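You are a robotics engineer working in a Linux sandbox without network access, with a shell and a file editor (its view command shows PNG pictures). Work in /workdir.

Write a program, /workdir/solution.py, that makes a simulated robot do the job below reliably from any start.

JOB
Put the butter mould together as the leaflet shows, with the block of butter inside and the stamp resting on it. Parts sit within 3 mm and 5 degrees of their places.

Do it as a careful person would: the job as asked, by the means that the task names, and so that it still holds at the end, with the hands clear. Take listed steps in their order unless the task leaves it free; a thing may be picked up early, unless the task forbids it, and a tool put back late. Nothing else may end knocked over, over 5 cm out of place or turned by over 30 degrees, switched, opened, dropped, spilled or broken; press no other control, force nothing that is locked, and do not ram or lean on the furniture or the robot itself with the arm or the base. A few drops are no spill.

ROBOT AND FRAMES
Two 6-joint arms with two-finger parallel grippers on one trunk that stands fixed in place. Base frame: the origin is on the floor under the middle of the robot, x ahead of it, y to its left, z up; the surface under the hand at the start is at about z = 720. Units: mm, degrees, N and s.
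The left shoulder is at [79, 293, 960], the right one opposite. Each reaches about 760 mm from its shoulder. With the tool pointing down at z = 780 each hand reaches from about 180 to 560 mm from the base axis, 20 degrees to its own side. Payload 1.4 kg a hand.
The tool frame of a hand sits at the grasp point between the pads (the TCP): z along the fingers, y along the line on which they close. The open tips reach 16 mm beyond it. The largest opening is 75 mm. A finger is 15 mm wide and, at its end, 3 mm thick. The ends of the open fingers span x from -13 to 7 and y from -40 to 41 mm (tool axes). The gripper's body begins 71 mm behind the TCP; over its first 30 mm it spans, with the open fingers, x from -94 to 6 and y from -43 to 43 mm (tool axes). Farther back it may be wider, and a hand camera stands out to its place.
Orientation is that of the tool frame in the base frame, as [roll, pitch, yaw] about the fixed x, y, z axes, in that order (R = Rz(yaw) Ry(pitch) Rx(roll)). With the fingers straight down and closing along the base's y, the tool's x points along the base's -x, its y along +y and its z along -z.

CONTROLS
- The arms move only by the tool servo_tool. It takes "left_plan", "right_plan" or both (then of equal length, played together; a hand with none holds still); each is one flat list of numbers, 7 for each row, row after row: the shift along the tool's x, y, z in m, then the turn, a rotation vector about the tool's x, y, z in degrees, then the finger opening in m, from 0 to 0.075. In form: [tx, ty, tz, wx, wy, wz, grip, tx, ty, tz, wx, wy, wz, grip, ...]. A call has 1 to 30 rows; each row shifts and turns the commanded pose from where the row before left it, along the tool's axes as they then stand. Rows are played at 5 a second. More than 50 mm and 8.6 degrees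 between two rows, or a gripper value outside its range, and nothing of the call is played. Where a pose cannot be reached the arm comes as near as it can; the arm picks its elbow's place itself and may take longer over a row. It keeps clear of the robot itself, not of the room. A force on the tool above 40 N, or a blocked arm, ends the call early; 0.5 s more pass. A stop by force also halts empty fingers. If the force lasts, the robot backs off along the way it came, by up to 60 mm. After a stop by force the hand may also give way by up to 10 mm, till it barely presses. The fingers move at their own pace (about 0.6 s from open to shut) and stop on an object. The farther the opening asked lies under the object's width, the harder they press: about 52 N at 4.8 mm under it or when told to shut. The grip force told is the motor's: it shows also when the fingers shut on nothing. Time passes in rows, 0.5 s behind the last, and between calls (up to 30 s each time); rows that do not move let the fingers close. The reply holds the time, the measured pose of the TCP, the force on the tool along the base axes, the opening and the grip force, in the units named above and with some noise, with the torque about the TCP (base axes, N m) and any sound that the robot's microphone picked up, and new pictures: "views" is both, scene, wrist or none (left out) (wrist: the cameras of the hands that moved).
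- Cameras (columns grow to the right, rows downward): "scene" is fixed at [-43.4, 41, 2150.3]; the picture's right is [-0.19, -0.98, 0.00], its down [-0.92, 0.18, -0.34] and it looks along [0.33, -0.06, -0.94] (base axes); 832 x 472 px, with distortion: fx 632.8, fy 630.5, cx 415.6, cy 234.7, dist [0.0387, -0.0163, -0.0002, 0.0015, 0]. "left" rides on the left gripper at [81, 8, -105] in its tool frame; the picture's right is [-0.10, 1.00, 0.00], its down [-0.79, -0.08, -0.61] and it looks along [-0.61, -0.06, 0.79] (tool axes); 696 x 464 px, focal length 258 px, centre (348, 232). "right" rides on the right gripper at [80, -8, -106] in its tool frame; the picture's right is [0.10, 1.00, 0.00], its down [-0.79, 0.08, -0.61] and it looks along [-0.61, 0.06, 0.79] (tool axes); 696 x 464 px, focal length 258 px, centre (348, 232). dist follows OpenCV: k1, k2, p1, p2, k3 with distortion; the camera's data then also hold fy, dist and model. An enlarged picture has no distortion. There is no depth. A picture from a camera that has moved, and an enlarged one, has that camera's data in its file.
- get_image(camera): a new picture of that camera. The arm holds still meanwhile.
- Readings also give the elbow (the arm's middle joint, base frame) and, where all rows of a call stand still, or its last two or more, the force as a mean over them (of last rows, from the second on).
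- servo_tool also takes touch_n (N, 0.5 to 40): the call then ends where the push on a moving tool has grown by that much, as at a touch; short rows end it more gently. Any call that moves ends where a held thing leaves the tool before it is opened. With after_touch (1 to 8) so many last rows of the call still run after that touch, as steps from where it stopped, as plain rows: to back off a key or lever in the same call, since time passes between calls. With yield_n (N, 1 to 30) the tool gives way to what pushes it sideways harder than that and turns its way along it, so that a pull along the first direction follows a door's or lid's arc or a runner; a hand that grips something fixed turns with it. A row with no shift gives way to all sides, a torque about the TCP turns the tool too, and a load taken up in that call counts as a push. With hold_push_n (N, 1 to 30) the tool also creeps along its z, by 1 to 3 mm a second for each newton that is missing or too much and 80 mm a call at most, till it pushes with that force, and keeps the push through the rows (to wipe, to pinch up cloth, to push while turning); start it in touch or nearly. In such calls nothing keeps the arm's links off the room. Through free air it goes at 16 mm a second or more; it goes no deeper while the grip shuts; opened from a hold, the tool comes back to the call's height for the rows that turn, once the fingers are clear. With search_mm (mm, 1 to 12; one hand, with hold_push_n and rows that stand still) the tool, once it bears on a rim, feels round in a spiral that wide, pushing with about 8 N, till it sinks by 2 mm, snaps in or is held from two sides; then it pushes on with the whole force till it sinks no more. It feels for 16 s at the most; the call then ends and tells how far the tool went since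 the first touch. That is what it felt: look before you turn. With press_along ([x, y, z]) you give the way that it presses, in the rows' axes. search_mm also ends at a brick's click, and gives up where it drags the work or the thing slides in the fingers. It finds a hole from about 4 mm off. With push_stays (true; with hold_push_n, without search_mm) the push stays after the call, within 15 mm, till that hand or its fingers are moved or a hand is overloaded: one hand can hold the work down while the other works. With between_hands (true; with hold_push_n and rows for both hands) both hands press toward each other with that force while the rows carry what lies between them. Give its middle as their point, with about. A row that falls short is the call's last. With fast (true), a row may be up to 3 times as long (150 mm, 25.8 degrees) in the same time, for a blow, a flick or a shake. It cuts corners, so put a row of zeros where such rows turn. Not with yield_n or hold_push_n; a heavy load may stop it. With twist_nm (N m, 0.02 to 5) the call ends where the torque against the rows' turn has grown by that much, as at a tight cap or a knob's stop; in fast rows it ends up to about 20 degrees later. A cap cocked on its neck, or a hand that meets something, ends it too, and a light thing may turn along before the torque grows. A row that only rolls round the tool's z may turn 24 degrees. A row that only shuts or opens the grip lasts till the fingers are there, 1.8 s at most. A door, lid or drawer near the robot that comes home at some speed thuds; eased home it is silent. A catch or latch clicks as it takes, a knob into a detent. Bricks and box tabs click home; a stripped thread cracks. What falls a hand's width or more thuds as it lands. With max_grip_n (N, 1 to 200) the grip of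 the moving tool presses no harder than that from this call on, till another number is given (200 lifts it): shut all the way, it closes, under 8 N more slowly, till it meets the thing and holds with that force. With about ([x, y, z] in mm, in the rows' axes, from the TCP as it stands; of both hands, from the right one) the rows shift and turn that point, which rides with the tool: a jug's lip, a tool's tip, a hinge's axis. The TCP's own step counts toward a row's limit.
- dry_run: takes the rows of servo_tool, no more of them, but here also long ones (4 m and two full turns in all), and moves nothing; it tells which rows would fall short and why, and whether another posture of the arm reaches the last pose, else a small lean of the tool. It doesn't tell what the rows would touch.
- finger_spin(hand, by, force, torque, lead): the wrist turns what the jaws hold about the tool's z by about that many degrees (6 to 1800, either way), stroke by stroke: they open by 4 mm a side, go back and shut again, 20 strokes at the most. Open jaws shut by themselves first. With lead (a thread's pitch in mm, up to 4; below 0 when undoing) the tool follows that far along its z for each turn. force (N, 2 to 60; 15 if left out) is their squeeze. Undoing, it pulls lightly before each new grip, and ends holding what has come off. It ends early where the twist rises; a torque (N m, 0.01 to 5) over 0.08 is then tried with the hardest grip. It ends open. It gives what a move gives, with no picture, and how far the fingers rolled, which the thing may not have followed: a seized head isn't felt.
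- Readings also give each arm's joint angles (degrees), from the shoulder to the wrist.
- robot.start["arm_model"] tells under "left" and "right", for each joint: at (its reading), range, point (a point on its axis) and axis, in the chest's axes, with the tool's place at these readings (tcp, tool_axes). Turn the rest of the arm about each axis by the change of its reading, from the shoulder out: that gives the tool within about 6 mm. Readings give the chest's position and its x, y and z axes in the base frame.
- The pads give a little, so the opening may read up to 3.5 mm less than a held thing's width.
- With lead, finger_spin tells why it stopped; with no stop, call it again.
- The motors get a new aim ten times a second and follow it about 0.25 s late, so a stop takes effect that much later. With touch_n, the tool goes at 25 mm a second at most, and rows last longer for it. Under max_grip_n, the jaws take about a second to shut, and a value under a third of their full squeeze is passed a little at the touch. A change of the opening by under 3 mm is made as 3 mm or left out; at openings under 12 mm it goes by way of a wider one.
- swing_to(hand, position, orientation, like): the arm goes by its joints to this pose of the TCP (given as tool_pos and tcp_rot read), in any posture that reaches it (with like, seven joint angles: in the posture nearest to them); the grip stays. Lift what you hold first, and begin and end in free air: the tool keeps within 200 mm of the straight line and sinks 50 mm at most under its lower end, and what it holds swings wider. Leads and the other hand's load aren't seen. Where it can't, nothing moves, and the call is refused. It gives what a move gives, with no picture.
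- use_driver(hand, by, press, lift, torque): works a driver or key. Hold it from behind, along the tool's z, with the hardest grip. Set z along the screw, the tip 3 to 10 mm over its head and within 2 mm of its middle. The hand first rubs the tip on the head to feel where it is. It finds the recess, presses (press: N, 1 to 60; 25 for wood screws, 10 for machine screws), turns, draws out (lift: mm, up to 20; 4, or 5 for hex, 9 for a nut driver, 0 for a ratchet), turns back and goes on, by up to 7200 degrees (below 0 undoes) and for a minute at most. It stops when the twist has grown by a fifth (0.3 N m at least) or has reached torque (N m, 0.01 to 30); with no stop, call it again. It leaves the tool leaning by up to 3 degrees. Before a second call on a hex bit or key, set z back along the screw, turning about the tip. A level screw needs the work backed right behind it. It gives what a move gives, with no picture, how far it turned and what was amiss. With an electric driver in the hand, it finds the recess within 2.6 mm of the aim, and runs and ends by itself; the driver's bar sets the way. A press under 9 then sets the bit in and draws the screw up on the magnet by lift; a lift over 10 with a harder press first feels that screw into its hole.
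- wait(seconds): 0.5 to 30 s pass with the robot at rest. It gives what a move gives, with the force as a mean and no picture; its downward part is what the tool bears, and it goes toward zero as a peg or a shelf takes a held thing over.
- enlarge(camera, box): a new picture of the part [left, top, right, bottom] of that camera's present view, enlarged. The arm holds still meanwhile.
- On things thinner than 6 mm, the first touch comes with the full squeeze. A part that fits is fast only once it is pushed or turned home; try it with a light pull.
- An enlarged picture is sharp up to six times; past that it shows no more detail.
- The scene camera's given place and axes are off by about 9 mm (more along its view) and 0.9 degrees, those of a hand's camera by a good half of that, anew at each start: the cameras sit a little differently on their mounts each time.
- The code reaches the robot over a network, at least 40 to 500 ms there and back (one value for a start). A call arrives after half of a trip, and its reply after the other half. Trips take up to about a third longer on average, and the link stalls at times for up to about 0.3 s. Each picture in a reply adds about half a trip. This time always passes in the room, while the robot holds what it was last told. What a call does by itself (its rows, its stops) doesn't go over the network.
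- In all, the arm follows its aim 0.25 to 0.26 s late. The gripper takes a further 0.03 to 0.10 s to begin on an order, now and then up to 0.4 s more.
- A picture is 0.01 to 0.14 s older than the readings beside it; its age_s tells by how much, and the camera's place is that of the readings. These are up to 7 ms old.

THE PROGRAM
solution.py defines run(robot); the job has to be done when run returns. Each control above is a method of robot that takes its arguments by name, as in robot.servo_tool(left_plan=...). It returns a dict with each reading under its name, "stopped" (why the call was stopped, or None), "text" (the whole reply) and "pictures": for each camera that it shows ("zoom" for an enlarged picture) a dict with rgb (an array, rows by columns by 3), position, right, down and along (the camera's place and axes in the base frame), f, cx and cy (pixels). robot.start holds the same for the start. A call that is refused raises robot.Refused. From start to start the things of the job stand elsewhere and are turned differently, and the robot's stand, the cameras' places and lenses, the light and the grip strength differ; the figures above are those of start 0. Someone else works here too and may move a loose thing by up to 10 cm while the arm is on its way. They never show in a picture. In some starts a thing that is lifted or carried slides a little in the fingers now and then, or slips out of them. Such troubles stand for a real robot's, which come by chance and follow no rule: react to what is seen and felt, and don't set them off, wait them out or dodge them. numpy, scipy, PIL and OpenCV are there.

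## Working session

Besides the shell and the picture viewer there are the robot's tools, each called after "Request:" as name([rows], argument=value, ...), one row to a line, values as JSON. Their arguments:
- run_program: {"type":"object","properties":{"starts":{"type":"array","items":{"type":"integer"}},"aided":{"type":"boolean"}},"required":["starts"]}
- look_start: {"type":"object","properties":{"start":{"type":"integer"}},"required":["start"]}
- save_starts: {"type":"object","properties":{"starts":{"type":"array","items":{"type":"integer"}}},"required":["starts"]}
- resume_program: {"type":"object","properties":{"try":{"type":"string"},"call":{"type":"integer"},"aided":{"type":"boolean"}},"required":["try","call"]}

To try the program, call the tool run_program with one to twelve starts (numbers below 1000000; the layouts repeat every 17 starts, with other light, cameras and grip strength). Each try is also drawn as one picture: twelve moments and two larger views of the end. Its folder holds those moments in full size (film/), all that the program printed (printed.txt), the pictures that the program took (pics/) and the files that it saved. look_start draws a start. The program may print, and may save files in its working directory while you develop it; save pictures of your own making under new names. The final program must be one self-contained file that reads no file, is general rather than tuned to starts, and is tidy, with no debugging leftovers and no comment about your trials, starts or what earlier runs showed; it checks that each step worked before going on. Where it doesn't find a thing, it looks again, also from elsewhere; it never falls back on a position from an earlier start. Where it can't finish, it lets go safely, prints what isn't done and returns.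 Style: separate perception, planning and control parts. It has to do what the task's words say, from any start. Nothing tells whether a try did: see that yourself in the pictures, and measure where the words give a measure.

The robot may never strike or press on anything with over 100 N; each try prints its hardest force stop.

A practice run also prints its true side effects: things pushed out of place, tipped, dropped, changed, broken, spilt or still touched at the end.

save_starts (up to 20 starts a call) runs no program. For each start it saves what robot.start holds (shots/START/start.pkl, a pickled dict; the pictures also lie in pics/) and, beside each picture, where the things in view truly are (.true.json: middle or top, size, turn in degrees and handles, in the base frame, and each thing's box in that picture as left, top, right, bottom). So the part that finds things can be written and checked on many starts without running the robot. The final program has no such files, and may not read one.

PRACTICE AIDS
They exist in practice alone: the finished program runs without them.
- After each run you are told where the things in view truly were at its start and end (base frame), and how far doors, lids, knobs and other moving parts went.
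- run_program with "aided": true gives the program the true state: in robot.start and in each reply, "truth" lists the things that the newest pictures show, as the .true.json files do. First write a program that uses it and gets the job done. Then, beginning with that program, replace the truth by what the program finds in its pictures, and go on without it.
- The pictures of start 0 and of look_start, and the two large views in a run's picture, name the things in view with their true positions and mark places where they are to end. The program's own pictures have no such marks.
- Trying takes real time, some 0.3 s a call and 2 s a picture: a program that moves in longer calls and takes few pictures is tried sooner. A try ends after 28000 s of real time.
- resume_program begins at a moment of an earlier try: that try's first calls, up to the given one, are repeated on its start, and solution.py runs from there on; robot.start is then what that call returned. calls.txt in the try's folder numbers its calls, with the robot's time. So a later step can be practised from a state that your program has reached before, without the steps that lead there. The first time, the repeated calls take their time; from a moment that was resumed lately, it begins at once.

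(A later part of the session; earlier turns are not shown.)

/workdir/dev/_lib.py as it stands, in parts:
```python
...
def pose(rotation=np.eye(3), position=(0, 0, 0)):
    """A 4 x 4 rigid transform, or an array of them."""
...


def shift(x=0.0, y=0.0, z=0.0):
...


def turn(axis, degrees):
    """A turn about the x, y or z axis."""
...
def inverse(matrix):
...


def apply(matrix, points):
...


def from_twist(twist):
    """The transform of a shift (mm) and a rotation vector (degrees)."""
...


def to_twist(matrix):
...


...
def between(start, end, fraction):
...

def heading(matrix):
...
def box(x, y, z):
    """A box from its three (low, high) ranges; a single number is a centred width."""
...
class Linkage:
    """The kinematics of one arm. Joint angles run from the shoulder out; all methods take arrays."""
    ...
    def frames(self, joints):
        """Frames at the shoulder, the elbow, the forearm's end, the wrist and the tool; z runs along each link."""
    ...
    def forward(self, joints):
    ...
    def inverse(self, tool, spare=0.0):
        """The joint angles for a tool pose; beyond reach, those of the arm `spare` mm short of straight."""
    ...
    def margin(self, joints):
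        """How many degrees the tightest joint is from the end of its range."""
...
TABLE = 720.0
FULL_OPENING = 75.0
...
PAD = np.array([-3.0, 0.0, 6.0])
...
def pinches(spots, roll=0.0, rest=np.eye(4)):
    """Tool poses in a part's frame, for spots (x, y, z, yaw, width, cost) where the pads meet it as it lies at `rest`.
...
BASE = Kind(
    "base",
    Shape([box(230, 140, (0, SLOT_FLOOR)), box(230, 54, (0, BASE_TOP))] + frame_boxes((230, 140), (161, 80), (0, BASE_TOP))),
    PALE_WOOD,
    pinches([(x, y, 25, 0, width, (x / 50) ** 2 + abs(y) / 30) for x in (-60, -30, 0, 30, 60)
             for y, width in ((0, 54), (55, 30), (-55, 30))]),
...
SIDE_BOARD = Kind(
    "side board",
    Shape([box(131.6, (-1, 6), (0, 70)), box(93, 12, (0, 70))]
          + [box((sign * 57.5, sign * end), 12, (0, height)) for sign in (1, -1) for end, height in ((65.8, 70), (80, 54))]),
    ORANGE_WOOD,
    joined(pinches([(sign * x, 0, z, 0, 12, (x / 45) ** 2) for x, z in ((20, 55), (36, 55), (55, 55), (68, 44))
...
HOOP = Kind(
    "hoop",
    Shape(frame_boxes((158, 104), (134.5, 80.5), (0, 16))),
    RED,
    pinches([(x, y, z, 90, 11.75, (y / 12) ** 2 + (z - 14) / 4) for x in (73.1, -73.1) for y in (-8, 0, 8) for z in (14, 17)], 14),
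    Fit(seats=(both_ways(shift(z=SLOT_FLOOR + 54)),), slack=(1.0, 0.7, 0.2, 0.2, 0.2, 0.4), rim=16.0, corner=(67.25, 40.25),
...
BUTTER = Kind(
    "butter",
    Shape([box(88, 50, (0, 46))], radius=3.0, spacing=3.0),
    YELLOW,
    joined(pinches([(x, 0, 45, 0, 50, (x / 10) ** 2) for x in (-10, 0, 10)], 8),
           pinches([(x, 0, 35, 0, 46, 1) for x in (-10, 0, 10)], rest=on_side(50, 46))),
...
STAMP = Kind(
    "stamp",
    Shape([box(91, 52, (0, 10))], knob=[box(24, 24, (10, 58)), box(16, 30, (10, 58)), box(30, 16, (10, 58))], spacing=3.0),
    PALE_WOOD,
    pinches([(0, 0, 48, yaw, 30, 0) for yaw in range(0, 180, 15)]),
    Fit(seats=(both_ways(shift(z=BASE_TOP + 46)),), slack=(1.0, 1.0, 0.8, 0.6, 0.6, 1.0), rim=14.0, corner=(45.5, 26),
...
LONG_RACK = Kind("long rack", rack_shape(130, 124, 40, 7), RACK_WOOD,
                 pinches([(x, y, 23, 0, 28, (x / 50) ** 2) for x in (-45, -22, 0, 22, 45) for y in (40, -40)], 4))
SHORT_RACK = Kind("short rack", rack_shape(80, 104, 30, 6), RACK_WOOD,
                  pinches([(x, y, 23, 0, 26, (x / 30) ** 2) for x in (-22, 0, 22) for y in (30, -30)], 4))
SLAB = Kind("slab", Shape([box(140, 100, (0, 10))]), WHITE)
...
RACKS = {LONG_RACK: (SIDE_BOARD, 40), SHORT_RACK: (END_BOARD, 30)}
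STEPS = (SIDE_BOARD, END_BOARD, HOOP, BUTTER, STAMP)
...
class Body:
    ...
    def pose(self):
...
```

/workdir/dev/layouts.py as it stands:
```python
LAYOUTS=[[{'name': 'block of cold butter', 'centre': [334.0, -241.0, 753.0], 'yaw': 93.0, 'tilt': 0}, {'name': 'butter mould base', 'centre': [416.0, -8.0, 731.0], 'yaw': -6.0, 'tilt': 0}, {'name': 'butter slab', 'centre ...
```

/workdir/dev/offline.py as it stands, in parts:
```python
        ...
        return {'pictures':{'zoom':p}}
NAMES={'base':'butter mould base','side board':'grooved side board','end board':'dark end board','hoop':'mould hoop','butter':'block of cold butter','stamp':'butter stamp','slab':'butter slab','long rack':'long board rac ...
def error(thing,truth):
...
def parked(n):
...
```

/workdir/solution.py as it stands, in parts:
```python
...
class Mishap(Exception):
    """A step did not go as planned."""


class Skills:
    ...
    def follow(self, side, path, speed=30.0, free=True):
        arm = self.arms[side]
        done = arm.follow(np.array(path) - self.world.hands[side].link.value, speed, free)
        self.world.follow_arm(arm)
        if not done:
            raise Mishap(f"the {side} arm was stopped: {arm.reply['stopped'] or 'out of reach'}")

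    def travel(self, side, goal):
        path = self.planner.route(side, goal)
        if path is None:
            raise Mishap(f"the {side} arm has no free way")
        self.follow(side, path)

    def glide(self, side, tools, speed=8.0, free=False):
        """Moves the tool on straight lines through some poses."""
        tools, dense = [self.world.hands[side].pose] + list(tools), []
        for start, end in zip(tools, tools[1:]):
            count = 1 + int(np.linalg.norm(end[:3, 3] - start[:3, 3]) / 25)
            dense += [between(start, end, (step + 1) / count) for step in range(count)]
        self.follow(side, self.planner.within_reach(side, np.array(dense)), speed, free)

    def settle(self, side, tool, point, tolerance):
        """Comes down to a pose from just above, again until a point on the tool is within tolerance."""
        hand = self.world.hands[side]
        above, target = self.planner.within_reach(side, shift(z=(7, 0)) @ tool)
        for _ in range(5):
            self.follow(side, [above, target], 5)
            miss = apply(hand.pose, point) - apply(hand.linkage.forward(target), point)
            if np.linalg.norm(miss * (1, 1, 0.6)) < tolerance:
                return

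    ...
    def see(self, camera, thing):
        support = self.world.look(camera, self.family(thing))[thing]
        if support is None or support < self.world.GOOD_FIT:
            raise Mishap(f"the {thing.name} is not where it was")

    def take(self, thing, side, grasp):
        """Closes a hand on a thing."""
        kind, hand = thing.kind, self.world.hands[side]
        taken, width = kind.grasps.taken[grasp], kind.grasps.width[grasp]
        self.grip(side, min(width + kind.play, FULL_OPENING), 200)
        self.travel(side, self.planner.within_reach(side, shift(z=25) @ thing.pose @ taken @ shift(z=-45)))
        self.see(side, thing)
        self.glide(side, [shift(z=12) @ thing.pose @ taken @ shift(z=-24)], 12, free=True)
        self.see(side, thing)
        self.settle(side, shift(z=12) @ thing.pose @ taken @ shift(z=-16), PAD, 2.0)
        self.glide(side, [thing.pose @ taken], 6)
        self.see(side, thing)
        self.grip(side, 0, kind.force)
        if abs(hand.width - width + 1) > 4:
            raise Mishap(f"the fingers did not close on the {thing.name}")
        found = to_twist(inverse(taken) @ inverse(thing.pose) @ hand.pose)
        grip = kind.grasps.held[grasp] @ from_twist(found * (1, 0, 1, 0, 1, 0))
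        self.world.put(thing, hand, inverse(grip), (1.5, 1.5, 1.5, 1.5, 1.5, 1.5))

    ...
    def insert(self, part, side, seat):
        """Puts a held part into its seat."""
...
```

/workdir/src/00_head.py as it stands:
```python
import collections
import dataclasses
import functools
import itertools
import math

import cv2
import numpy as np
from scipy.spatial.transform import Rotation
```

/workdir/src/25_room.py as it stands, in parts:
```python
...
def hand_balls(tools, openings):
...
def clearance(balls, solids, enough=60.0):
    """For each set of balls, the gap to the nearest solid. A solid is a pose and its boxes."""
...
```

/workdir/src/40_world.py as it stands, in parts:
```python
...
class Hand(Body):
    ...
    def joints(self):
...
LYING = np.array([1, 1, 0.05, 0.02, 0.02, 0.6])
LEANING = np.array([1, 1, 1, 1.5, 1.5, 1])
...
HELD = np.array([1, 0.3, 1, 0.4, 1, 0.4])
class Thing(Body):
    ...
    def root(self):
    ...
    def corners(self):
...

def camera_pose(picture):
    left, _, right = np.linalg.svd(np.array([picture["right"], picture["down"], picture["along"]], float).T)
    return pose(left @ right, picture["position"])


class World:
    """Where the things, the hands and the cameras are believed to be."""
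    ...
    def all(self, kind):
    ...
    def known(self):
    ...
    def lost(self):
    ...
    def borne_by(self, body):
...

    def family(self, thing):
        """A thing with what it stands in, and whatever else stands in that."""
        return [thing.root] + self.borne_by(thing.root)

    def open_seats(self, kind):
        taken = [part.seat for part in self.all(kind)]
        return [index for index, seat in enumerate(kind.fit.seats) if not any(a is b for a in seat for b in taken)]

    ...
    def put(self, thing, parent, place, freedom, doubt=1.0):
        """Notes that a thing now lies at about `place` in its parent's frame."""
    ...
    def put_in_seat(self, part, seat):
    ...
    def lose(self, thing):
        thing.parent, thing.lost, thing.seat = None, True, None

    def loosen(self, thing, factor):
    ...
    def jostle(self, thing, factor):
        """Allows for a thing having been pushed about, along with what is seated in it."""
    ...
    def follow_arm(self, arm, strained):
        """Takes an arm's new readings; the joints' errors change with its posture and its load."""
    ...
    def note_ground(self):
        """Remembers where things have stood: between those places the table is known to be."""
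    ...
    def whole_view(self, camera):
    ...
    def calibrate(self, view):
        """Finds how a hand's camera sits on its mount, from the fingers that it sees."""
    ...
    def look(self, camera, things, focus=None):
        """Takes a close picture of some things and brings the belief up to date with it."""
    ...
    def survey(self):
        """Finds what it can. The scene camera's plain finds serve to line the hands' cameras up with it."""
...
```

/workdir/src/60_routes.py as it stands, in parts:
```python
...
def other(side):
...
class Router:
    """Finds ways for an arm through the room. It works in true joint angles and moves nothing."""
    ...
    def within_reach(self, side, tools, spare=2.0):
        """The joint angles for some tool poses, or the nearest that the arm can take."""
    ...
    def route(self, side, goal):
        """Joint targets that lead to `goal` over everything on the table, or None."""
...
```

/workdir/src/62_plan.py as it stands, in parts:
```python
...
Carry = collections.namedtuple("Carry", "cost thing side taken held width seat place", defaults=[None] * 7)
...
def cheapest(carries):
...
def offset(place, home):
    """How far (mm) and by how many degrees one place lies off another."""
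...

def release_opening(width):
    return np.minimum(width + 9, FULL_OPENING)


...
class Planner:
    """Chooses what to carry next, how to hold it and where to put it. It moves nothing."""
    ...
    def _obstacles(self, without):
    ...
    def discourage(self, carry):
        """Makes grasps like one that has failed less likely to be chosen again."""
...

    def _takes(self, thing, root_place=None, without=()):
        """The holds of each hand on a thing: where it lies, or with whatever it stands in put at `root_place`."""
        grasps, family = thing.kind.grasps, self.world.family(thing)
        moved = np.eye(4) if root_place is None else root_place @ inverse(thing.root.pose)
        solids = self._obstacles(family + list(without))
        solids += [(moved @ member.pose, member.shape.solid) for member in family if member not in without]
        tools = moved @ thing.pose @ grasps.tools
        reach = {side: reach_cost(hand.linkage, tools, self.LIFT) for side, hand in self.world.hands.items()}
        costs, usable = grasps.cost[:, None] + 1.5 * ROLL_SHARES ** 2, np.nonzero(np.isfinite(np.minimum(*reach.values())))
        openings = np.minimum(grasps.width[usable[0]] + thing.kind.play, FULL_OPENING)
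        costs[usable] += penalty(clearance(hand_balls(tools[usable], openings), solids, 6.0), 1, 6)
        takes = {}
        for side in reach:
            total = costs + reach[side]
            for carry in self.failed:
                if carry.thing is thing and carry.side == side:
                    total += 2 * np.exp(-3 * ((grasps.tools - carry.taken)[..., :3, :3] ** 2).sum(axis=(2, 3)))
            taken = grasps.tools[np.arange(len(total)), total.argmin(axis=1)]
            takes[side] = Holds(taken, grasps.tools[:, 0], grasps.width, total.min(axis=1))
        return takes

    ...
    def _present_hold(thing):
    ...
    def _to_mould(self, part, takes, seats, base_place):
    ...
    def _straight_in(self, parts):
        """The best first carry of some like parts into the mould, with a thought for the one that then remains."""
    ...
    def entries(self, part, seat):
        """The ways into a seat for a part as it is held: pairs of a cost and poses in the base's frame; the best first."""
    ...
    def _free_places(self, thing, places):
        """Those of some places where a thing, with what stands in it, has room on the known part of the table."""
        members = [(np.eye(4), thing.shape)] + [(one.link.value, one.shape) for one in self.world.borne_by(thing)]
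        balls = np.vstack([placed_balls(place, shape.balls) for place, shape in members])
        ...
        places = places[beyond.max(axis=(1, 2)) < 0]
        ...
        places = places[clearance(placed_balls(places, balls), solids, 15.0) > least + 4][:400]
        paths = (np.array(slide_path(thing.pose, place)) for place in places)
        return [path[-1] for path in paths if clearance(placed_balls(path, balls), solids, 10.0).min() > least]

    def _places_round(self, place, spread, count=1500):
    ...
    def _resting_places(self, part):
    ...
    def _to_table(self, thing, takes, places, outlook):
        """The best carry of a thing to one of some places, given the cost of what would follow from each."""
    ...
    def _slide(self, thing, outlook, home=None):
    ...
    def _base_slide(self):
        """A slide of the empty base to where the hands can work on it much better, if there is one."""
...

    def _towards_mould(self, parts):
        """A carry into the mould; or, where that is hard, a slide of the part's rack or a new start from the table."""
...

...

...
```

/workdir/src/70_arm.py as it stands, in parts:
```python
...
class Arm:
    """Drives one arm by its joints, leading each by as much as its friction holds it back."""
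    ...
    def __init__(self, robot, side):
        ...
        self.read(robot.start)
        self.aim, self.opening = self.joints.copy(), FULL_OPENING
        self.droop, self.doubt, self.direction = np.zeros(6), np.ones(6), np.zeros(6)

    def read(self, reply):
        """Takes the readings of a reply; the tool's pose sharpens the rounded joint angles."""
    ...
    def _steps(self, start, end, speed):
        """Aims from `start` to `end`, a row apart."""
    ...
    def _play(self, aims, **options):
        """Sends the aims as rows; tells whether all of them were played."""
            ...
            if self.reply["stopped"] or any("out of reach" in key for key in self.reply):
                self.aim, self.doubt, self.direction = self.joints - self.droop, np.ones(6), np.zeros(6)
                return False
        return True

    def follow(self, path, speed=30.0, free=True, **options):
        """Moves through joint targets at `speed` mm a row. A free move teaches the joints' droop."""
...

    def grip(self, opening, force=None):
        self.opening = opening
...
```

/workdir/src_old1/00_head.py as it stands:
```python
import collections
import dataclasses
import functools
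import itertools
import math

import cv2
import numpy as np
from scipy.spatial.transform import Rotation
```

```bash
cd /workdir && python3 - <<'EOF'
p='src/62_plan.py'; s=open(p).read()
a=s.index('    def _takes(self, thing'); b=s.index('        reach = {side')
s=s[:a]+'''    def _takes(self, thing, mover=None, place=None, without=()):
        """The holds of each hand on a thing: where it lies, or with `mover` (itself or its rack) put at a place."""
        grasps, moving = thing.kind.grasps, [mover] + self.world.borne_by(mover) if mover else []
        change = place @ inverse(mover.pose) if mover else np.eye(4)
        solids = self._obstacles(moving + list(without)) + [(change @ one.pose, one.shape.solid) for one in moving]
        tools = change @ thing.pose @ grasps.tools
'''+s[b:]
a=s.index('    def _towards_mould(self')
s=s[:a]+'''    def _after_moving(self, part, mover, place):
        """What a part's carry into the mould would cost with `mover` put at a place."""
        carry = self._to_mould(part, self._takes(part, mover, place), self.world.open_seats(part.kind), self.world.base.pose)
        return min(carry.cost, self.HOPELESS)

    def _regrasp(self, part, takes):
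        """A carry to a place on the table from which a part can be taken anew."""
        return self._to_table(part, takes, self._resting_places(part), functools.partial(self._after_moving, part, part))

    def _towards_mould(self, parts):
        """A carry into the mould; where that is hard, a slide of the part's rack or a new start from the table."""
        direct, detours = self._straight_in(parts), []
        if direct.cost < self.DETOUR + 2:
            return direct
        for part in parts:
            detours.append(self._regrasp(part, self._takes(part)))
            if part.root.kind in RACKS:
                detours.append(self._slide(part.root, functools.partial(self._after_moving, part, part.root)))
        detour = cheapest(detours)
        if direct.cost <= detour.cost + self.DETOUR / 2:
            return direct
        if detour.thing.kind in RACKS:
            self.homes.setdefault(detour.thing, detour.thing.pose)
        return detour

    def _homeward(self):
        """A slide that puts a rack back where it stood, if one is off its place."""
        for rack, home in self.homes.items():
            if (offset(rack.pose, home) > (30, 18)).any():
                return self._slide(rack, lambda place: offset(place, home) @ (1 / 3, 1 / 2), home)
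        return None

    def next_carry(self):
        """The next carry towards the finished job; None when nothing is left to do."""
        parts = self.world.loose_parts()
        if not parts:
            return self._homeward()
        slide = None if self.world.borne_by(self.world.base) else self._base_slide()
        return slide or self._towards_mould([part for part in parts if part.kind is parts[0].kind])

    def onward(self, part, may_seat):
        """Where to take a part that is still in a hand: to a seat if it may and can go there, else to the table."""
        seats = [seat for index in self.world.open_seats(part.kind) for seat in part.kind.fit.seats[index]]
        ways = [Carry(cost, part, part.parent.name, seat=seat) for seat in seats for cost, _ in self.entries(part, seat)]
        return cheapest(ways) if ways and may_seat else self._regrasp(part, self._present_hold(part))
'''
s=s.replace('''def release_opening(width):''','''def slide_path(start, end):
    return np.array([between(start, end, fraction) for fraction in np.linspace(0, 1, 7)[1:]])


def release_opening(width):''')
s=s.replace("paths = (np.array(slide_path(thing.pose, place)) for place in places)","paths = (slide_path(thing.pose, place) for place in places)")
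open(p,'w').write(s)

p='src/00_head.py'; s=open(p).read()
s=s.replace("from scipy.spatial.transform","from scipy.spatial import ConvexHull\nfrom scipy.spatial.transform")
open(p,'w').write(s)

p='src/40_world.py'; s=open(p).read()
s=s.replace('''    def open_seats(self, kind):''','''    def loose_parts(self):
        """The parts that are not in their seats, in the order of the steps."""
        return [part for kind in STEPS for part in self.all(kind) if part.seat is None]

    def open_seats(self, kind):''')
open(p,'w').write(s)

p='src/70_arm.py'; s=open(p).read()
s=s.replace('''        self.aim, self.opening = self.joints.copy(), FULL_OPENING
''','''        self.aim, self.adrift, self.opening = self.joints.copy(), True, FULL_OPENING
''')
s=s.replace('''                self.aim, self.doubt, self.direction = self.joints - self.droop, np.ones(6), np.zeros(6)
                return False''','''                self.aim, self.adrift = self.joints - self.droop, True
                self.doubt, self.direction = np.ones(6), np.zeros(6)
                return False''')
a=s.index('    def grip(self')
s=s[:a]+'''    def relax(self):
        """Stops pushing against whatever the tool bears on."""
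        self.direction = np.zeros(6)
        return self._play(self._steps(self.aim, self.joints - self.droop, 6))

    def anchor(self):
        """Sends the aim as an absolute pose; at the start and after a stop the robot's own may differ from it."""
        tool = self.linkage.forward(self.aim)
        angles = Rotation.from_matrix(tool[:3, :3]).as_euler("xyz", degrees=True)
        self.read(self.robot.swing_to(hand=self.side, position=tool[:3, 3].tolist(), orientation=angles.tolist(),
                                      like=np.insert(self.aim, 2, 0).tolist()))
        self.adrift, self.droop, self.doubt, self.direction = False, self.joints - self.aim, np.ones(6), np.zeros(6)

    def grip(self, opening, force):
        """Sets the fingers, and waits until they have come to rest."""
        self.opening = opening
        for _ in range(4):
            before = self.width
            self._play([self.aim] * 3, max_grip_n=force)
            if abs(self.width - opening) < 1.5 or abs(self.width - before) < 1.0:
                return
'''
open(p,'w').write(s)
EOF
cat > src/80_skills.py <<'EOF'
class Mishap(Exception):
    """A step did not go as planned."""


class Skills:
    """What the hands can do, each step with its check."""

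    ATTEMPTS = 5        # to get a part into its seat with one hold
    STRONG = 200.0      # no limit on the grip

    def __init__(self, robot):
        self.arms = {side: Arm(robot, side) for side in ("left", "right")}
        self.world = World(robot, self.arms)
        self.router, self.planner, self.held_width = Router(self.world), Planner(self.world), 0.0

    # Moving

    def _follow(self, side, path, speed=30.0, free=True):
        arm, hand = self.arms[side], self.world.hands[side]
        done = arm.follow(np.array(path) - hand.link.value, speed, free)
        self.world.follow_arm(arm, not free)
        for load in self.world.borne_by(hand):
            if hand.width < 0.6 * self.held_width:
                self.world.lose(load)
                raise Mishap(f"the {load.name} left the fingers")
        if not done:
            raise Mishap(f"the {side} arm was stopped: {arm.reply['stopped'] or 'out of reach'}")

    def travel(self, side, goal):
        path = self.router.route(side, goal)
        if path is None:
            raise Mishap(f"the {side} arm has no free way")
        self._follow(side, path)

    def _travel_to(self, side, tool):
        self.travel(side, self.router.within_reach(side, tool))

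    def park(self, side):
        arm = self.arms[side]
        if np.abs(self.world.hands[side].joints - POST).max() > 8:
            self.travel(side, POST)
        if arm.adrift:
            arm.anchor()
            self.world.follow_arm(arm, False)

    def _glide(self, side, tools, speed=8.0, free=False):
        """Moves the tool on straight lines through some poses."""
        tools, dense = [self.world.hands[side].pose] + list(tools), []
        for start, end in zip(tools, tools[1:]):
            count = 1 + int(np.linalg.norm(end[:3, 3] - start[:3, 3]) / 25)
            dense += [between(start, end, (step + 1) / count) for step in range(count)]
        self._follow(side, self.router.within_reach(side, np.array(dense)), speed, free)

    def _settle(self, side, tool, point, tolerance):
        """Comes down to a pose from just above, again until a point on the tool is within tolerance."""
        hand = self.world.hands[side]
        above, target = self.router.within_reach(side, shift(z=(7, 0)) @ tool)
        for _ in range(5):
            self._follow(side, [above, target], 5)
            miss = apply(hand.pose, point) - apply(hand.linkage.forward(target), point)
            if np.linalg.norm(miss * (1, 1, 0.6)) < tolerance:
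                return

    def _grip(self, side, opening, force=STRONG):
        self.arms[side].grip(float(opening), force)
        self.world.follow_arm(self.arms[side], False)

    def rise(self, side):
        """Takes a hand, with whatever it holds, straight up from the work."""
        hand = self.world.hands[side]
        if not self.world.borne_by(hand) and hand.width < 6:
            self._grip(side, 10)
        if hand.pose[2, 3] < TABLE + 160:
            self._glide(side, [shift(z=TABLE + 170 - hand.pose[2, 3]) @ hand.pose])

    # Looking

    def _see(self, side, thing):
        """Brings the belief about a thing up to date; a thing that is not found near its place is lost."""
        world, support = self.world, None
        for camera, factor in ((side, 0), (side, 12), (other(side), 5)):
            world.loosen(thing.root, factor)
            support = world.look(camera, world.family(thing))[thing] or 0
            if support > (world.GOOD_FIT if factor else world.SURE_FIT):
                return
        if not isinstance(thing.parent, Hand):
            world.lose(thing)
        raise Mishap(f"the {thing.name} is not where it was")

    def _see_mould(self, side, part, seat):
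        """Looks at a part and the mould with both hands' cameras; gives the part's supports."""
        world, base = self.world, self.world.base
        things = list(dict.fromkeys(world.family(base) + [part]))
        focus = np.vstack([part.corners, apply(base.pose @ seat, part.shape.corners)])
        looks = [world.look(other(side), things, np.vstack([focus, base.corners])), world.look(side, things, focus)]
        if max(look[base] or 0 for look in looks) < world.GOOD_FIT:
            self._see(side, base)
        return [look[part] for look in looks if look[part] is not None]

    # Taking and letting go

    def take(self, carry):
        """Closes a hand on a thing; a part is then lifted clear."""
        world, thing, side = self.world, carry.thing, carry.side
        hand, planned = world.hands[side], thing.pose

        def tool(up=0.0, back=0.0):
            return shift(z=up) @ thing.pose @ carry.taken @ shift(z=-back)

        def see():
            self._see(side, thing)
            if (offset(thing.pose, planned) > (30, 15)).any():
                raise Mishap(f"the {thing.name} lies otherwise than thought")

        self.park(other(side))
        self._grip(side, min(carry.width + thing.kind.play, FULL_OPENING))
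        self._travel_to(side, tool(30, 45))
        world.jostle(thing, 3)
        see()
        self._glide(side, [tool(12, 24)], 12, free=True)
        see()
        self._settle(side, tool(12, 16), PAD, min(2.0, 0.3 * (hand.width - carry.width)))
        self._glide(side, [tool()], 6)
        see()
        found, rise = to_twist(inverse(tool()) @ hand.pose), Planner.LIFT
        if abs(found[2]) > 6:
            raise Mishap(f"the fingers did not get round the {thing.name}")
        self._grip(side, 0, thing.kind.force)
        if abs(hand.width - carry.width + 1) > 4:
            self._grip(side, min(carry.width + thing.kind.play, FULL_OPENING))
            raise Mishap(f"the fingers did not close on the {thing.name}")
        if thing.parent is world.base:
            rise += thing.kind.fit.rim
        self.held_width, bearer = hand.width, thing.root
        world.put(thing, hand, inverse(carry.held @ from_twist(found * (1, 0, 1, 0, 1, 0))), HELD, 2)
        if thing.kind.fit:
            self._glide(side, [shift(z=rise) @ hand.pose], 6)
            world.jostle(bearer, 2)
            self._see(side, thing)

    def let_go(self, thing, parent=None):
        """Opens the hand that holds a thing and backs it off. The thing is then borne by `parent`, or by the table."""
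        world, hand = self.world, thing.parent
        self.arms[hand.name].relax()
        self._grip(hand.name, release_opening(hand.width + 2))
        if parent:
            world.put(thing, parent, inverse(parent.pose) @ thing.pose, LEANING, 2)
        else:
            world.put(thing, None, lying_pose(thing.kind, thing.pose), LYING, 4)
        self._glide(hand.name, [shift(z=22) @ hand.pose @ shift(z=-25)])

    # Putting down

    def deliver(self, carry):
        """Brings a held thing to its seat or place."""
        if carry.seat is not None:
            return self._insert(carry.thing, carry.side, carry.seat)
        thing, side = carry.thing, carry.side
        if thing.kind.fit:
            self._travel_to(side, shift(z=Planner.LIFT + 10) @ carry.place @ inverse(thing.link.value))
            self.world.loosen(thing, 2)
            self.world.look(side, [thing] + self.world.known_near(thing))
            self._glide(side, shift(z=(8, -5)) @ carry.place @ inverse(thing.link.value), 5)
        else:
            self._glide(side, slide_path(thing.pose, carry.place) @ inverse(thing.link.value))
        self.let_go(thing)
        self._see(side, thing)

    def _tool_for(self, part, place):
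        """The tool's pose that brings a held part to a place in the base's frame."""
        return self.world.base.pose @ place @ inverse(part.link.value)

    def _off_seat(self, part, seat):
        """How far each corner of a part lies from where it would in a seat."""
        return apply(inverse(self.world.base.pose) @ part.pose, part.shape.corners) - apply(seat, part.shape.corners)

    def _insert(self, part, side, seat):
        world, fit = self.world, part.kind.fit
        self.park(other(side))
        self._travel_to(side, self._tool_for(part, shift(z=fit.rim + 32) @ seat))
        for attempt in range(self.ATTEMPTS):
            world.loosen(part, 2.5)
            world.jostle(world.base, 2.5)
            if max(self._see_mould(side, part, seat), default=0) < world.SURE_FIT:
                self._see(side, part)
            ways = self.planner.entries(part, seat)
            if not ways:
                break
            poses = ways[attempt % len(ways)][1]
            self._line_up(part, side, seat, poses[0])
            self._feel_along(part, side, seat, poses[1:])
            if self._push_home(part, side, seat):
                self.let_go(part, world.base)
                return self._check_seated(part, side, seat)
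            self._glide(side, [shift(z=fit.rim + 22 - self._off_seat(part, seat)[:, 2].min()) @ world.hands[side].pose], 6)
        raise Mishap(f"the {part.name} does not go in as it is held")

    def _line_up(self, part, side, seat, place):
        """Brings a part's lowest corner to just over the gap that it is to enter."""
        lowest = apply(place, part.shape.corners)[:, 2].argmin()
        wanted = apply(place, part.shape.corners[lowest]) - apply(seat, part.shape.corners[lowest])
        for height in (7, 0, 0, 0):
            corner = apply(part.link.value, part.shape.corners[lowest])
            self._settle(side, self._tool_for(part, shift(z=height) @ place), corner, 2.0 if height else 1.0)
            self._see_mould(side, part, seat)
            if not height and np.linalg.norm((self._off_seat(part, seat)[lowest] - wanted) * (1, 1, 0.4)) < 1.4:
                return

    def _feel_along(self, part, side, seat, places):
        """Moves a part through some poses in which it touches the mould, and then looks where both have got to."""
        self._glide(side, self._tool_for(part, np.array(places)), 4)
        self.world.loosen(part, 1.5)
        self.world.jostle(self.world.base, 2.5)
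        self._see_mould(side, part, seat)

    def _push_home(self, part, side, seat):
        """Lowers a part that has entered the mould, rocking it where it sticks; tells whether it got there."""
        fit, height, stalls = part.kind.fit, self._off_seat(part, seat)[:, 2].max(), 0
        while height > fit.drop + 2.5:
            if height > fit.rim - 3.5 or stalls > 2:
                return False
            goal = shift(z=max(height - 26, fit.drop - fit.press)) @ seat
            rocks = [goal @ turn(axis, angle) for axis in "xyz" for angle in (1.5, -1.5)] if stalls else []
            self._feel_along(part, side, seat, rocks + [goal])
            before, height = height, self._off_seat(part, seat)[:, 2].max()
            stalls += height > before - 3
        return True

    def _check_seated(self, part, side, seat):
        """Makes sure that a released part lies in its seat; otherwise notes where it does lie."""
        world, released = self.world, shift(z=-part.kind.fit.drop) @ part.link.value
        world.jostle(world.base, 1.5)
        world.put_in_seat(part, seat)
        if np.mean(self._see_mould(side, part, seat) or 0) > world.SURE_FIT:
            return
        world.put(part, world.base, released, LEANING, 3)
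        seen = max(self._see_mould(side, part, seat), default=0) > world.GOOD_FIT
        if seen and (offset(part.link.value, seat) < (3, 4)).all():
            return world.put_in_seat(part, seat)
        if not seen:
            world.lose(part)
        raise Mishap(f"the {part.name} is not in its seat")
EOF
cat > src/90_job.py <<'EOF'
# ----------------------------------------------------------------------------
# The job
# ----------------------------------------------------------------------------

class Job:
    """Works through the leaflet's steps, and starts anew from what it sees when one goes wrong."""

    MOST_CARRIES, MOST_REPEATS = 45, 5

    def __init__(self, robot):
        self.robot, self.skills, self.mishaps = robot, Skills(robot), collections.Counter()
        self.world, self.planner = self.skills.world, self.skills.planner
        self.unsettled, self.tries = False, 0

    def run(self):
        self._begin()
        for _ in range(self.MOST_CARRIES):
            try:
                if not self._advance():
                    break
            except (Mishap, self.robot.Refused) as mishap:
                print(f"Trouble: {mishap}")
                self.unsettled = True
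                self.mishaps[str(mishap)] += 1
                if self.mishaps[str(mishap)] > self.MOST_REPEATS:
                    break
        self._withdraw()
        self._report()

    def _begin(self):
        for side in self.world.hands:
            calibrated = self.world.calibrate(self.world.cameras[side])
            self.skills.park(side)
            if not calibrated:
                self.world.calibrate(self.world.whole_view(side))

    def _advance(self):
        """Makes the next carry; tells whether there was one to make."""
        if self.unsettled:
            self._step_back()
        self._locate()
        held = self.world.held()
        self.tries = self.tries + 1 if held else 0
        carry = self.planner.onward(held, may_seat=self.tries < 2) if held else self.planner.next_carry()
        if carry is None:
            return False
        if not np.isfinite(carry.cost):
            raise Mishap("no hand has a way to make the next step")
        if not held:
            try:
                self.skills.take(carry)
            except Mishap:
                self.planner.discourage(carry)
                raise
        self.skills.deliver(carry)
        return True

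    def _step_back(self):
        """Frees the hands from whatever they were doing; a part stays in the fingers."""
        held = self.world.held()
        if held and not held.kind.fit:
            self.skills.let_go(held)
        for side in self.world.hands:
            self.skills.rise(side)
        for side, arm in self.skills.arms.items():
            if arm.adrift:
                self.skills.park(side)
        self.unsettled = False

    def _missing(self):
        return [thing for thing in self.world.lost() if thing is self.world.base or thing.kind.fit or self.world.borne_by(thing)]

    def _locate(self):
        """Finds what is lost: from the posts, and then from one lookout after another."""
        world, skills = self.world, self.skills
        if not self._missing():
            return
        for side in world.hands:
            skills.park(side)
        world.survey()
        for posture, side in itertools.product(LOOKOUTS, world.hands):
            if self._missing():
                skills.park(other(side))
                skills.travel(side, posture)
                world.survey()
        world.note_ground()
        if self._missing():
            raise Mishap(f"the {self._missing()[0].name} is nowhere to be seen")

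    def _withdraw(self):
        """Puts down what is still held and takes both hands clear."""
        for _ in range(3):
            try:
                self._step_back()
                held = self.world.held()
                if held:
                    self.skills.deliver(self.planner.onward(held, may_seat=False))
                for side in self.world.hands:
                    self.skills.park(side)
                return
            except (Mishap, self.robot.Refused) as mishap:
                print(f"Trouble: {mishap}")

    def _report(self):
        undone = [part.name for part in self.world.loose_parts()]
        print("Not in place: " + ", ".join(undone) if undone else "The mould is put together.")


def run(robot):
    Job(robot).run()
EOF
python3 - <<'EOF'
p='/workdir/src/40_world.py'; s=open(p).read()
s=s.replace('''    def family(self, thing):''','''    def held(self):
        return next((thing for thing in self.things if isinstance(thing.parent, Hand)), None)

    def known_near(self, thing):
        """The other things that can show in a close picture of one."""
        return [one for one in self.known() if one is not thing and np.linalg.norm((one.pose - thing.pose)[:3, 3]) < 180]

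    def family(self, thing):''')
s=s.replace('''def camera_pose(picture):''','''def lying_pose(kind, place):
    """The pose on the table into which a thing sinks from a pose just over it."""
    rest = max(kind.rests, key=lambda rest: (place @ inverse(rest))[2, 2])
    level = place @ inverse(rest)
    return shift(level[0, 3], level[1, 3], TABLE) @ turn("z", heading(level)) @ rest


def camera_pose(picture):''')
s=s.replace('''        thing.parent, thing.lost, thing.seat = None, True, None
''','''        thing.parent, thing.lost, thing.seat = None, True, None
''')
open(p,'w').write(s)
EOF
cat > dev/t_plan.py <<'EOF'
from offline import *
def seed(w,truth):
    T=lambda t,z,dy=0:shift(t['centre'][0],t['centre'][1],z)@turn('z',t['yaw']+dy)
    by=collections.defaultdict(list)
    for t in truth: by[t['name']].append(t)
    for kind in (BASE,HOOP,STAMP,SLAB,BUTTER):
        for t in by[NAMES[kind.name]][:1]: w.put(w.all(kind)[0],None,T(t,t['centre'][2]-23 if kind is BUTTER else 720),LYING)
def describe(c):
    if c.thing is None: return 'NO WAY'
    s='%s/%s %.1f'%(c.thing.name[:5],c.side[0],c.cost)
    if c.place is not None: s+=' -> TABLE(%.0f,%.0f,%.0f d%.0f/%.0f)'%(c.place[0,3],c.place[1,3],heading(c.place),*offset(c.place,c.thing.pose))
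    return s
for n in map(int,sys.argv[1:]):
    R,arms,w,cal=parked(n); w.survey()
    for th in w.lost():
        if th.kind is SHORT_RACK: t=[t for t in LAYOUTS[n%17] if t['name']=='short board rack'][0]; w.put(th,None,shift(*t['centre'][:2],720)@turn('z',t['yaw']),LYING)
    w.note_ground(); P=Planner(w); r=Router(w); o=[]; t0=time.time()
    for h in w.hands.values(): h.link.reading=POST-h.link.value
    for _ in range(14):
        t=time.time(); c=P.next_carry()
        if c is None: break
        o.append(describe(c)+('[%.0fs]'%(time.time()-t) if time.time()-t>3 else ''))
        if c.thing is None: break
        h=w.hands[c.side]; w.hands[other(c.side)].link.reading=POST-w.hands[other(c.side)].link.value
        h.width=min(75,c.width+c.thing.kind.play)
        if r.route(c.side,r.within_reach(c.side,shift(z=30)@c.thing.pose@c.taken@shift(z=-45))) is None: o[-1]+=' NOROUTE1'
        h.link.reading=r.within_reach(c.side,shift(z=26)@c.thing.pose@c.taken)-h.link.value; h.width=c.width
        w.put(c.thing,h,inverse(c.held),HELD)
        if c.seat is not None:
            if r.route(c.side,r.within_reach(c.side,w.base.pose@shift(z=c.thing.kind.fit.rim+32)@c.seat@c.held)) is None: o[-1]+=' NOROUTE2'
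            E=P.entries(c.thing,c.seat); o[-1]+=' e%d:%.1f'%(len(E),E[0][0] if E else 99)
            h.link.reading=r.within_reach(c.side,shift(z=22)@w.base.pose@shift(z=c.thing.kind.fit.drop)@c.seat@c.held@shift(z=-25))-h.link.value
            w.put_in_seat(c.thing,c.seat)
        else:
            w.put(c.thing,None,c.place,LYING); h.link.reading=r.within_reach(c.side,shift(z=22)@c.place@c.held@shift(z=-25))-h.link.value
    print(n%17,' | '.join(o),'%.0fs'%(time.time()-t0),flush=True)
EOF
cd dev; export OMP_NUM_THREADS=1 OPENBLAS_NUM_THREADS=1; timeout 550 python3 t_plan.py 17 19
```

```text
0 side /l 4.4 e4:1.2 | side /l 5.4 e1:1.9 | end b/l 0.0 e3:0.5 | end b/l 0.5 e3:0.5 | hoop/r 4.2 e4:0.6 | butte/r 1.8 e4:1.1 | stamp/r 0.1 e4:0.8 2s
2 side /l 8.0 -> TABLE(452,-189,74 d543/120)[10s] | side /r 2.0 e2:0.9 | side /l 10.3 -> TABLE(470,42,177 d339/16)[4s] | side /r 4.4 e2:0.9 | end b/r 3.7 e2:0.5 | end b/l 3.8 e3:0.5 | hoop/r 5.6 e3:0.5 | butte/r 7.7 e4:1.5 | stamp/l 4.2 NOROUTE1 NOROUTE2 e2:0.9 18s
```

```bash
cd /workdir && ls src && cat > dev/all_plan.sh <<'EOF'
cd /workdir/dev; export OMP_NUM_THREADS=1 OPENBLAS_NUM_THREADS=1
timeout 560 python3 t_plan.py 17 18 19 20 21 22 23 24 25 > /tmp/a.txt 2>&1 & sleep 1; timeout 560 python3 t_plan.py 26 27 28 29 30 31 32 33 > /tmp/b.txt 2>&1; wait; cat /tmp/a.txt /tmp/b.txt
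EOF
bash dev/all_plan.sh
```

```text
00_head.py
10_geometry.py
20_shape.py
22_linkage.py
24_hand.py
25_room.py
26_parts.py
30_fit.py
35_detect.py
40_world.py
60_routes.py
62_plan.py
70_arm.py
80_skills.py
90_job.py
0 side /l 4.4 e4:1.2 | side /l 5.4 e1:1.9 | end b/l 0.0 e3:0.5 | end b/l 0.5 e3:0.5 | hoop/r 4.2 e4:0.6 | butte/r 1.8 e4:1.1 | stamp/r 0.1 e4:0.8 2s
1 side /l 0.1 e4:1.3 | side /l 2.1 e4:1.3 | end b/l 0.0 e4:0.5 | end b/l 0.0 e3:0.5 | hoop/r 5.5 e4:0.5 | butte/r 3.7 e4:1.0 | stamp/r 0.4 e4:0.8 2s
2 side /l 8.0 -> TABLE(452,-189,74 d543/120)[13s] | side /r 2.0 e2:0.9 | side /l 10.3 -> TABLE(470,42,177 d339/16)[4s] | side /r 4.4 e2:0.9 | end b/r 3.7 e2:0.5 | end b/l 3.8 e3:0.5 | hoop/r 5.6 e3:0.5 | butte/r 7.7 e4:1.5 | stamp/l 4.2 NOROUTE1 NOROUTE2 e2:0.9 22s
3 side /l 1.4 e3:1.6 | side /l 2.4 e4:0.9 | end b/l 0.1 e4:0.5 | end b/l 2.3 e2:0.5 | hoop/r 5.0 e4:0.6 | butte/r 7.7 e4:1.5 | stamp/r 1.0 e4:0.8 2s
4 side /l 0.1 e4:1.3 | side /l 5.4 e4:1.3 | end b/l 0.1 e3:0.5 | end b/r 1.9 e3:0.5 | hoop/r 3.6 e4:0.6 | butte/r 3.8 e4:1.4 | stamp/r 0.4 e3:0.8 2s
5 side /l 0.0 e4:1.3 | side /l 1.1 e4:1.1 | end b/l 0.0 e4:0.5 | end b/l 0.1 e4:0.5 | hoop/r 4.1 e4:0.6 | butte/l 3.9 e4:1.4 | stamp/r 1.0 e3:0.8 2s
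6 side /l 1.8 e4:1.3 | long /l 4.0 -> TABLE(546,303,105 d101/2)[6s] | side /l 0.5 e4:1.3 | end b/l 0.0 e4:0.5 | end b/l 2.1 e2:1.0 | hoop/r 2.9 e2:0.6 | butte/r 5.1 e4:0.8 | stamp/r 0.4 e4:0.8 | long /l 5.3 -> TABLE(644,300,104 d98/1) 8s
7 side /l 0.6 e3:1.3 | long /l 4.0 -> TABLE(608,294,-132 d14/44)[4s] | side /l 1.4 e4:0.9 | end b/l 0.1 e4:0.5 | end b/l 0.5 e3:0.5 | hoop/r 3.6 e4:0.6 | butte/r 6.1 e4:1.6 | stamp/r 1.0 e4:0.8 | long /l 5.0 -> TABLE(619,300,-91 d12/41) 6s
8 side /l 6.6[19s] e4:1.1 | NO WAY 20s
9 base/r 11.2 -> TABLE(433,-59,81 d126/11)[23s] | side /l 0.3 e3:1.3 | side /l 1.2 e2:0.9 | end b/l 0.1 e2:0.5 | end b/r 0.4 e4:0.5 | hoop/r 3.3 e4:0.6 | butte/r 1.1 e4:0.9 | stamp/r 0.0 e4:0.8 26s
10 side /l 0.0 e4:1.3 | side /l 0.9 e2:1.4 | end b/l 0.1 e2:0.5 | end b/l 0.3 e2:0.5 | hoop/r 3.2 e4:0.6 | butte/l 2.2 e4:0.8 | stamp/r 0.2 e3:0.8 2s
11 base/r 27.2 -> TABLE(455,-59,-106 d98/15)[22s] | side /l 2.2[23s] e2:0.9 | side /l 17.5 -> TABLE(644,-62,-37 d260/31)[9s] | side /r 7.9 e4:0.6 | end b/l 0.4 e3:0.5 | end b/l 1.0 e3:0.4 | hoop/r 4.1 e4:0.6 | butte/r 2.1 e4:1.2 | stamp/r 0.1 e4:0.8 55s
12 side /r 2.4 e4:0.6 | side /l 6.7 e1:0.9 | end b/r 0.4 e4:0.5 | end b/r 1.0 NOROUTE1 NOROUTE2 e4:0.4 | hoop/r 3.3 e4:0.6 | butte/r 0.9 e4:0.9 | stamp/r 0.0 e4:0.8 3s
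13 base/r 29.8 -> TABLE(482,-132,-93 d84/45)[22s] | side /r 5.3[21s] e4:0.6 | side /l 6.1 e4:0.3 | end b/l 1.1 e2:0.4 | end b/l 6.5 e2:0.7 | hoop/r 3.2 e4:0.6 | butte/r 1.1 e4:0.9 | stamp/r 0.0 e4:0.8 44s
14 base/r 17.9 -> TABLE(497,-107,-110 d88/16)[17s] | side /l 1.8 e2:1.1 | side /r 4.7 e4:0.6 | end b/r 0.4 e4:0.5 | end b/l 1.0 e2:0.4 | hoop/r 3.2 e4:0.6 | butte/r 2.2 e4:1.1 | stamp/r 0.1 e4:0.8 19s
15 side /l 0.5 e2:1.3 | side /l 3.7 e3:0.9 | end b/r 1.0 e3:0.4 | end b/r 1.9 e4:0.5 | hoop/r 4.6 e2:0.6 | butte/r 3.6 e4:1.5 | stamp/r 0.4 e3:0.8 2s
16 side /l 1.3 e2:1.3 | side /r 4.3 NOROUTE1 e4:0.9 | end b/r 1.1 e4:0.4 | end b/l 2.3 e2:1.0 | hoop/r 6.0 e4:0.5 | butte/r 3.0 e4:1.2 | stamp/r 0.2 e3:0.8 2s
```

```bash
cd /workdir/dev && export OMP_NUM_THREADS=1 OPENBLAS_NUM_THREADS=1 && sed -i 's/^for n in map(int,sys.argv\[1:\]):/import os\nif os.environ.get("NOSLIDE"): Planner._base_slide=lambda s:None\nfor n in map(int,sys.argv[1:]):/' t_plan.py && (NOSLIDE=1 timeout 500 python3 t_plan.py 26 28 > /tmp/a.txt 2>&1 & sleep 1; NOSLIDE=1 timeout 500 python3 t_plan.py 30 31 > /tmp/b.txt 2>&1; wait; cat /tmp/a.txt /tmp/b.txt)
cat > t8.py <<'EOF'
from offline import *
L=Linkage('left'); print('post tool',L.forward(POST)[:3,3],[f[:3,3] for f in L.frames(POST)])
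for n in (8,6,7,11):
    B=[t for t in LAYOUTS[n] if t['name']=='grooved side board']; c=np.mean([t['centre'] for t in B],0); P=shift(c[0],c[1],720)@turn('z',B[0]['yaw'])
    for roll in (0,4,8,14,20,26):
        g=pinches([(x,y,23,0,7,0) for x in (-45,-22,0,22,45) for y in (50.5,-50.5)],roll)
        print(n,roll,'%.1f'%L.margin(L.inverse(P@g.tools)).max(),end=' | ')
    print()
EOF
python3 t8.py
```

```text
9 side /r 1.6 e4:0.6 | side /l 1.3 -> TABLE(425,27,101 d168/158)[20s] | side /r 0.1 e3:1.3 | end b/r 0.4 e4:0.5 | end b/r 1.0 e3:0.4 | hoop/r 3.5 e4:0.6 | butte/r 3.8 e4:1.4 | stamp/r 0.4 e4:0.8 22s
11 side /l 2.6 -> TABLE(461,26,39 d211/107)[19s] | side /r 0.3 e4:0.9 | side /l 8.1 -> TABLE(402,-71,-102 d394/34)[10s] | side /r 0.3 e2:0.9 | end b/l 1.9 e2:0.5 | end b/l 3.8 e3:0.5 | hoop/r 6.2 e3:0.5 | butte/r 2.7 e4:1.2 | stamp/r 0.4 e4:0.8 30s
13 side /r 5.3 e4:0.6 | side /l 7.2 -> TABLE(442,-24,70 d303/128) | side /r 0.1 e2:1.3 | end b/l 0.9 -> TABLE(458,15,115 d104/7)[20s] | end b/r 0.1 e4:0.5 | end b/l 1.9 -> TABLE(481,13,90 d145/32)[12s] | end b/r 0.4 e3:0.5 | hoop/r 3.3 e4:0.6 | butte/r 2.2 e4:1.1 | stamp/r 0.1 e4:0.8 36s
14 side /r 3.0 e4:0.9 | long /l 30.3 -> TABLE(555,191,69 d5/0)[11s] | long /l 30.4 -> TABLE(550,203,69 d13/0)[14s] | long /l 30.3 -> TABLE(551,197,71 d6/1)[12s] | long /l 30.3 -> TABLE(550,195,73 d2/2)[12s] | long /l 30.2 -> TABLE(550,194,72 d1/1)[11s] | long /l 30.4 -> TABLE(552,204,72 d10/1)[12s] | long /l 30.3 -> TABLE(548,206,72 d4/0)[12s] | long /l 30.3 -> TABLE(546,209,69 d4/3)[10s] | long /l 30.6 -> TABLE(528,196,71 d22/2)[11s] | side /l 6.9 -> TABLE(447,-182,-30 d384/79)[11s] | side /r 0.5 e2:1.3 | end b/r 0.5 e2:0.5 | end b/l 2.5 e2:0.5 118s
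post tool [300.9 400.2 990.4] [array([ 76.7, 311. , 960. ]), array([  99.7,  326.3, 1222.6]), array([ 310. ,  465.5, 1223.7]), array([ 308.4,  464.4, 1149.7]), array([300.9, 400.2, 990.4])]
8 0 9.2 | 8 4 23.0 | 8 8 31.4 | 8 14 42.4 | 8 20 46.4 | 8 26 48.4 | 
6 0 24.1 | 6 4 33.4 | 6 8 40.5 | 6 14 45.0 | 6 20 48.3 | 6 26 51.3 | 
7 0 31.3 | 7 4 37.1 | 7 8 40.8 | 7 14 45.4 | 7 20 49.1 | 7 26 50.7 | 
11 0 47.3 | 11 4 53.8 | 11 8 56.0 | 11 14 60.0 | 11 20 61.3 | 11 26 61.6 | 
```

```bash
cd /workdir/dev && export OMP_NUM_THREADS=1 OPENBLAS_NUM_THREADS=1 && cat > t8.py <<'EOF'
from offline import *
R,arms,w,cal=parked(25); w.survey(); w.note_ground(); P=Planner(w)
for t in w.known(): print(t.name,t.pose[:3,3],'%.0f'%heading(t.pose))
c=P._straight_in(w.all(SIDE_BOARD)); w.put_in_seat(c.thing,c.seat)
rack=w.all(LONG_RACK)[0]; far=w.borne_by(rack)[0]
tk=P._takes(rack); print({s:np.sort(h.cost)[:4] for s,h in tk.items()})
F=P._free_places(rack,P._places_round(rack.pose,(65,65,25))); print(len(F))
print(sorted((round(float(P._after_moving(far,rack,p)),1),offset(p,rack.pose).round().tolist()) for p in F[:60])[:5])
print(ConvexHull(w.ground[:,:2]).points[ConvexHull(w.ground[:,:2]).vertices].round().tolist())
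EOF
python3 t8.py
```

```text
base [ 523.9 -122.9  720. ] 176
long rack [641.1  86.1 720. ] -95
side board [681.1  83.3 728. ] -95
side board [600.9  90.3 728. ] -95
short rack [461.9 184.6 720. ] 149
end board [446.5 158.8 728. ] 148
end board [477.7 210.6 727.9] 149
hoop [ 590.2 -418.2  719.9] -135
leaflet [ 729.7 -111.6  722.6] -95
butter [ 345.3 -140.9  720.7] -117
stamp [ 353.8 -525.6  721.2] 92
slab [ 381.9 -327.2  720. ] 86
{'left': array([inf, inf, inf, inf]), 'right': array([inf, inf, inf, inf])}
368
[(0.6, [132.0, 87.0]), (1.6, [89.0, 46.0]), (1.7, [111.0, 18.0]), (2.0, [55.0, 47.0]), (2.3, [97.0, 12.0])]
[[303.0, -169.0], [329.0, -572.0], [381.0, -570.0], [382.0, -570.0], [571.0, -511.0], [683.0, -399.0], [711.0, -321.0], [752.0, 97.0], [709.0, 145.0], [455.0, 250.0], [401.0, 161.0], [401.0, 161.0]]
```

```bash
cd /workdir/dev && export OMP_NUM_THREADS=1 OPENBLAS_NUM_THREADS=1 && cat > t8.py <<'EOF'
from offline import *
L=Linkage('left'); P=shift(641,86,720)@turn('z',-95)
solids=[TABLE_SOLID,(P,LONG_RACK.shape.solid),(P@shift(0,40,8),SIDE_BOARD.shape.solid),(shift(461.9,184.6,720)@turn('z',149),np.array([box(64,70,(0,68))]))]
for name,y,wd,z,play in (('pair',40,28,23,24),('pair',40,28,25,16),('rail',50.5,7,24,11)):
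  for roll in (4,8,12,16):
    g=pinches([(x,s*y,z,0,wd,0) for x in (-45,-22,0,22,45) for s in (1,-1)],roll); T=(P@g.tools)[:,3:].reshape(-1,4,4)
    m=np.minimum(L.margin(L.inverse(T)),L.margin(L.inverse(shift(z=26)@T))); i=np.argsort(-m)[:8]
    print(name,z,roll,m[i],clearance(hand_balls(T[i],wd+play),solids))
EOF
python3 t8.py
```

```text
pair 23 4 [ 4.8  0.6 -8.2 -8.2 -8.2 -8.2 -8.2 -8.2] [-13.3 -13.3  -7.1  -4.7  -4.7  -3.1  -3.1   3.1]
pair 23 8 [20.6 19.2 19.1 18.7 18.4 17.5 17.3 17.1] [-13.6 -13.6   2.1   2.1   2.1   2.1   2.1   2.1]
pair 23 12 [30.4 30.3 30.3 30.2 30.1 29.8 29.7 29.7] [  1.    1.    1.  -13.9   1.    1.    1.    1. ]
pair 23 16 [39.1 39.  38.7 38.3 38.1 37.4 37.  37. ] [-0.3 -0.2 -0.2 -0.2 -0.3 -0.1 -0.2 -0.2]
pair 25 4 [ 5.   0.9 -8.2 -8.2 -8.2 -8.2 -8.2 -8.2] [-11.3 -11.3 -14.3  -1.2  -1.2   4.9   4.9   5.4]
pair 25 8 [20.7 19.3 19.  18.6 18.3 17.3 17.2 16.9] [-11.6 -11.6   1.1   1.1   1.1   0.9   1.1   0.9]
pair 25 12 [30.4 30.3 30.2 30.2 30.  29.7 29.6 29.5] [ -0.4 -11.9  -0.4  -0.5  -0.5  -0.4  -0.5  -0.3]
pair 25 16 [39.1 39.  38.6 38.3 38.  37.2 37.  36.9] [-1.9 -1.8 -1.7 -1.8 -1.9 -1.1 -1.8 -1.7]
rail 24 4 [18.6 16.8 14.8 14.2 14.2 13.5 12.3 11. ] [-12.3 -12.3   2.5   2.5   2.5 -12.3   2.5   2.4]
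rail 24 8 [29.  27.9 27.7 27.4 27.1 26.4 26.3 26.1] [-12.6 -12.6   1.9   1.9   1.9   1.8   1.9   1.8]
rail 24 12 [37.  36.9 36.5 36.4 36.3 36.2 35.2 35.1] [1.3 1.3 1.2 1.3 1.2 1.4 1.2 1.4]
rail 24 16 [42.3 42.  42.  41.5 40.8 40.5 40.5 39.3] [0.8 0.7 0.7 0.9 1.5 0.9 0.8 0.7]
```

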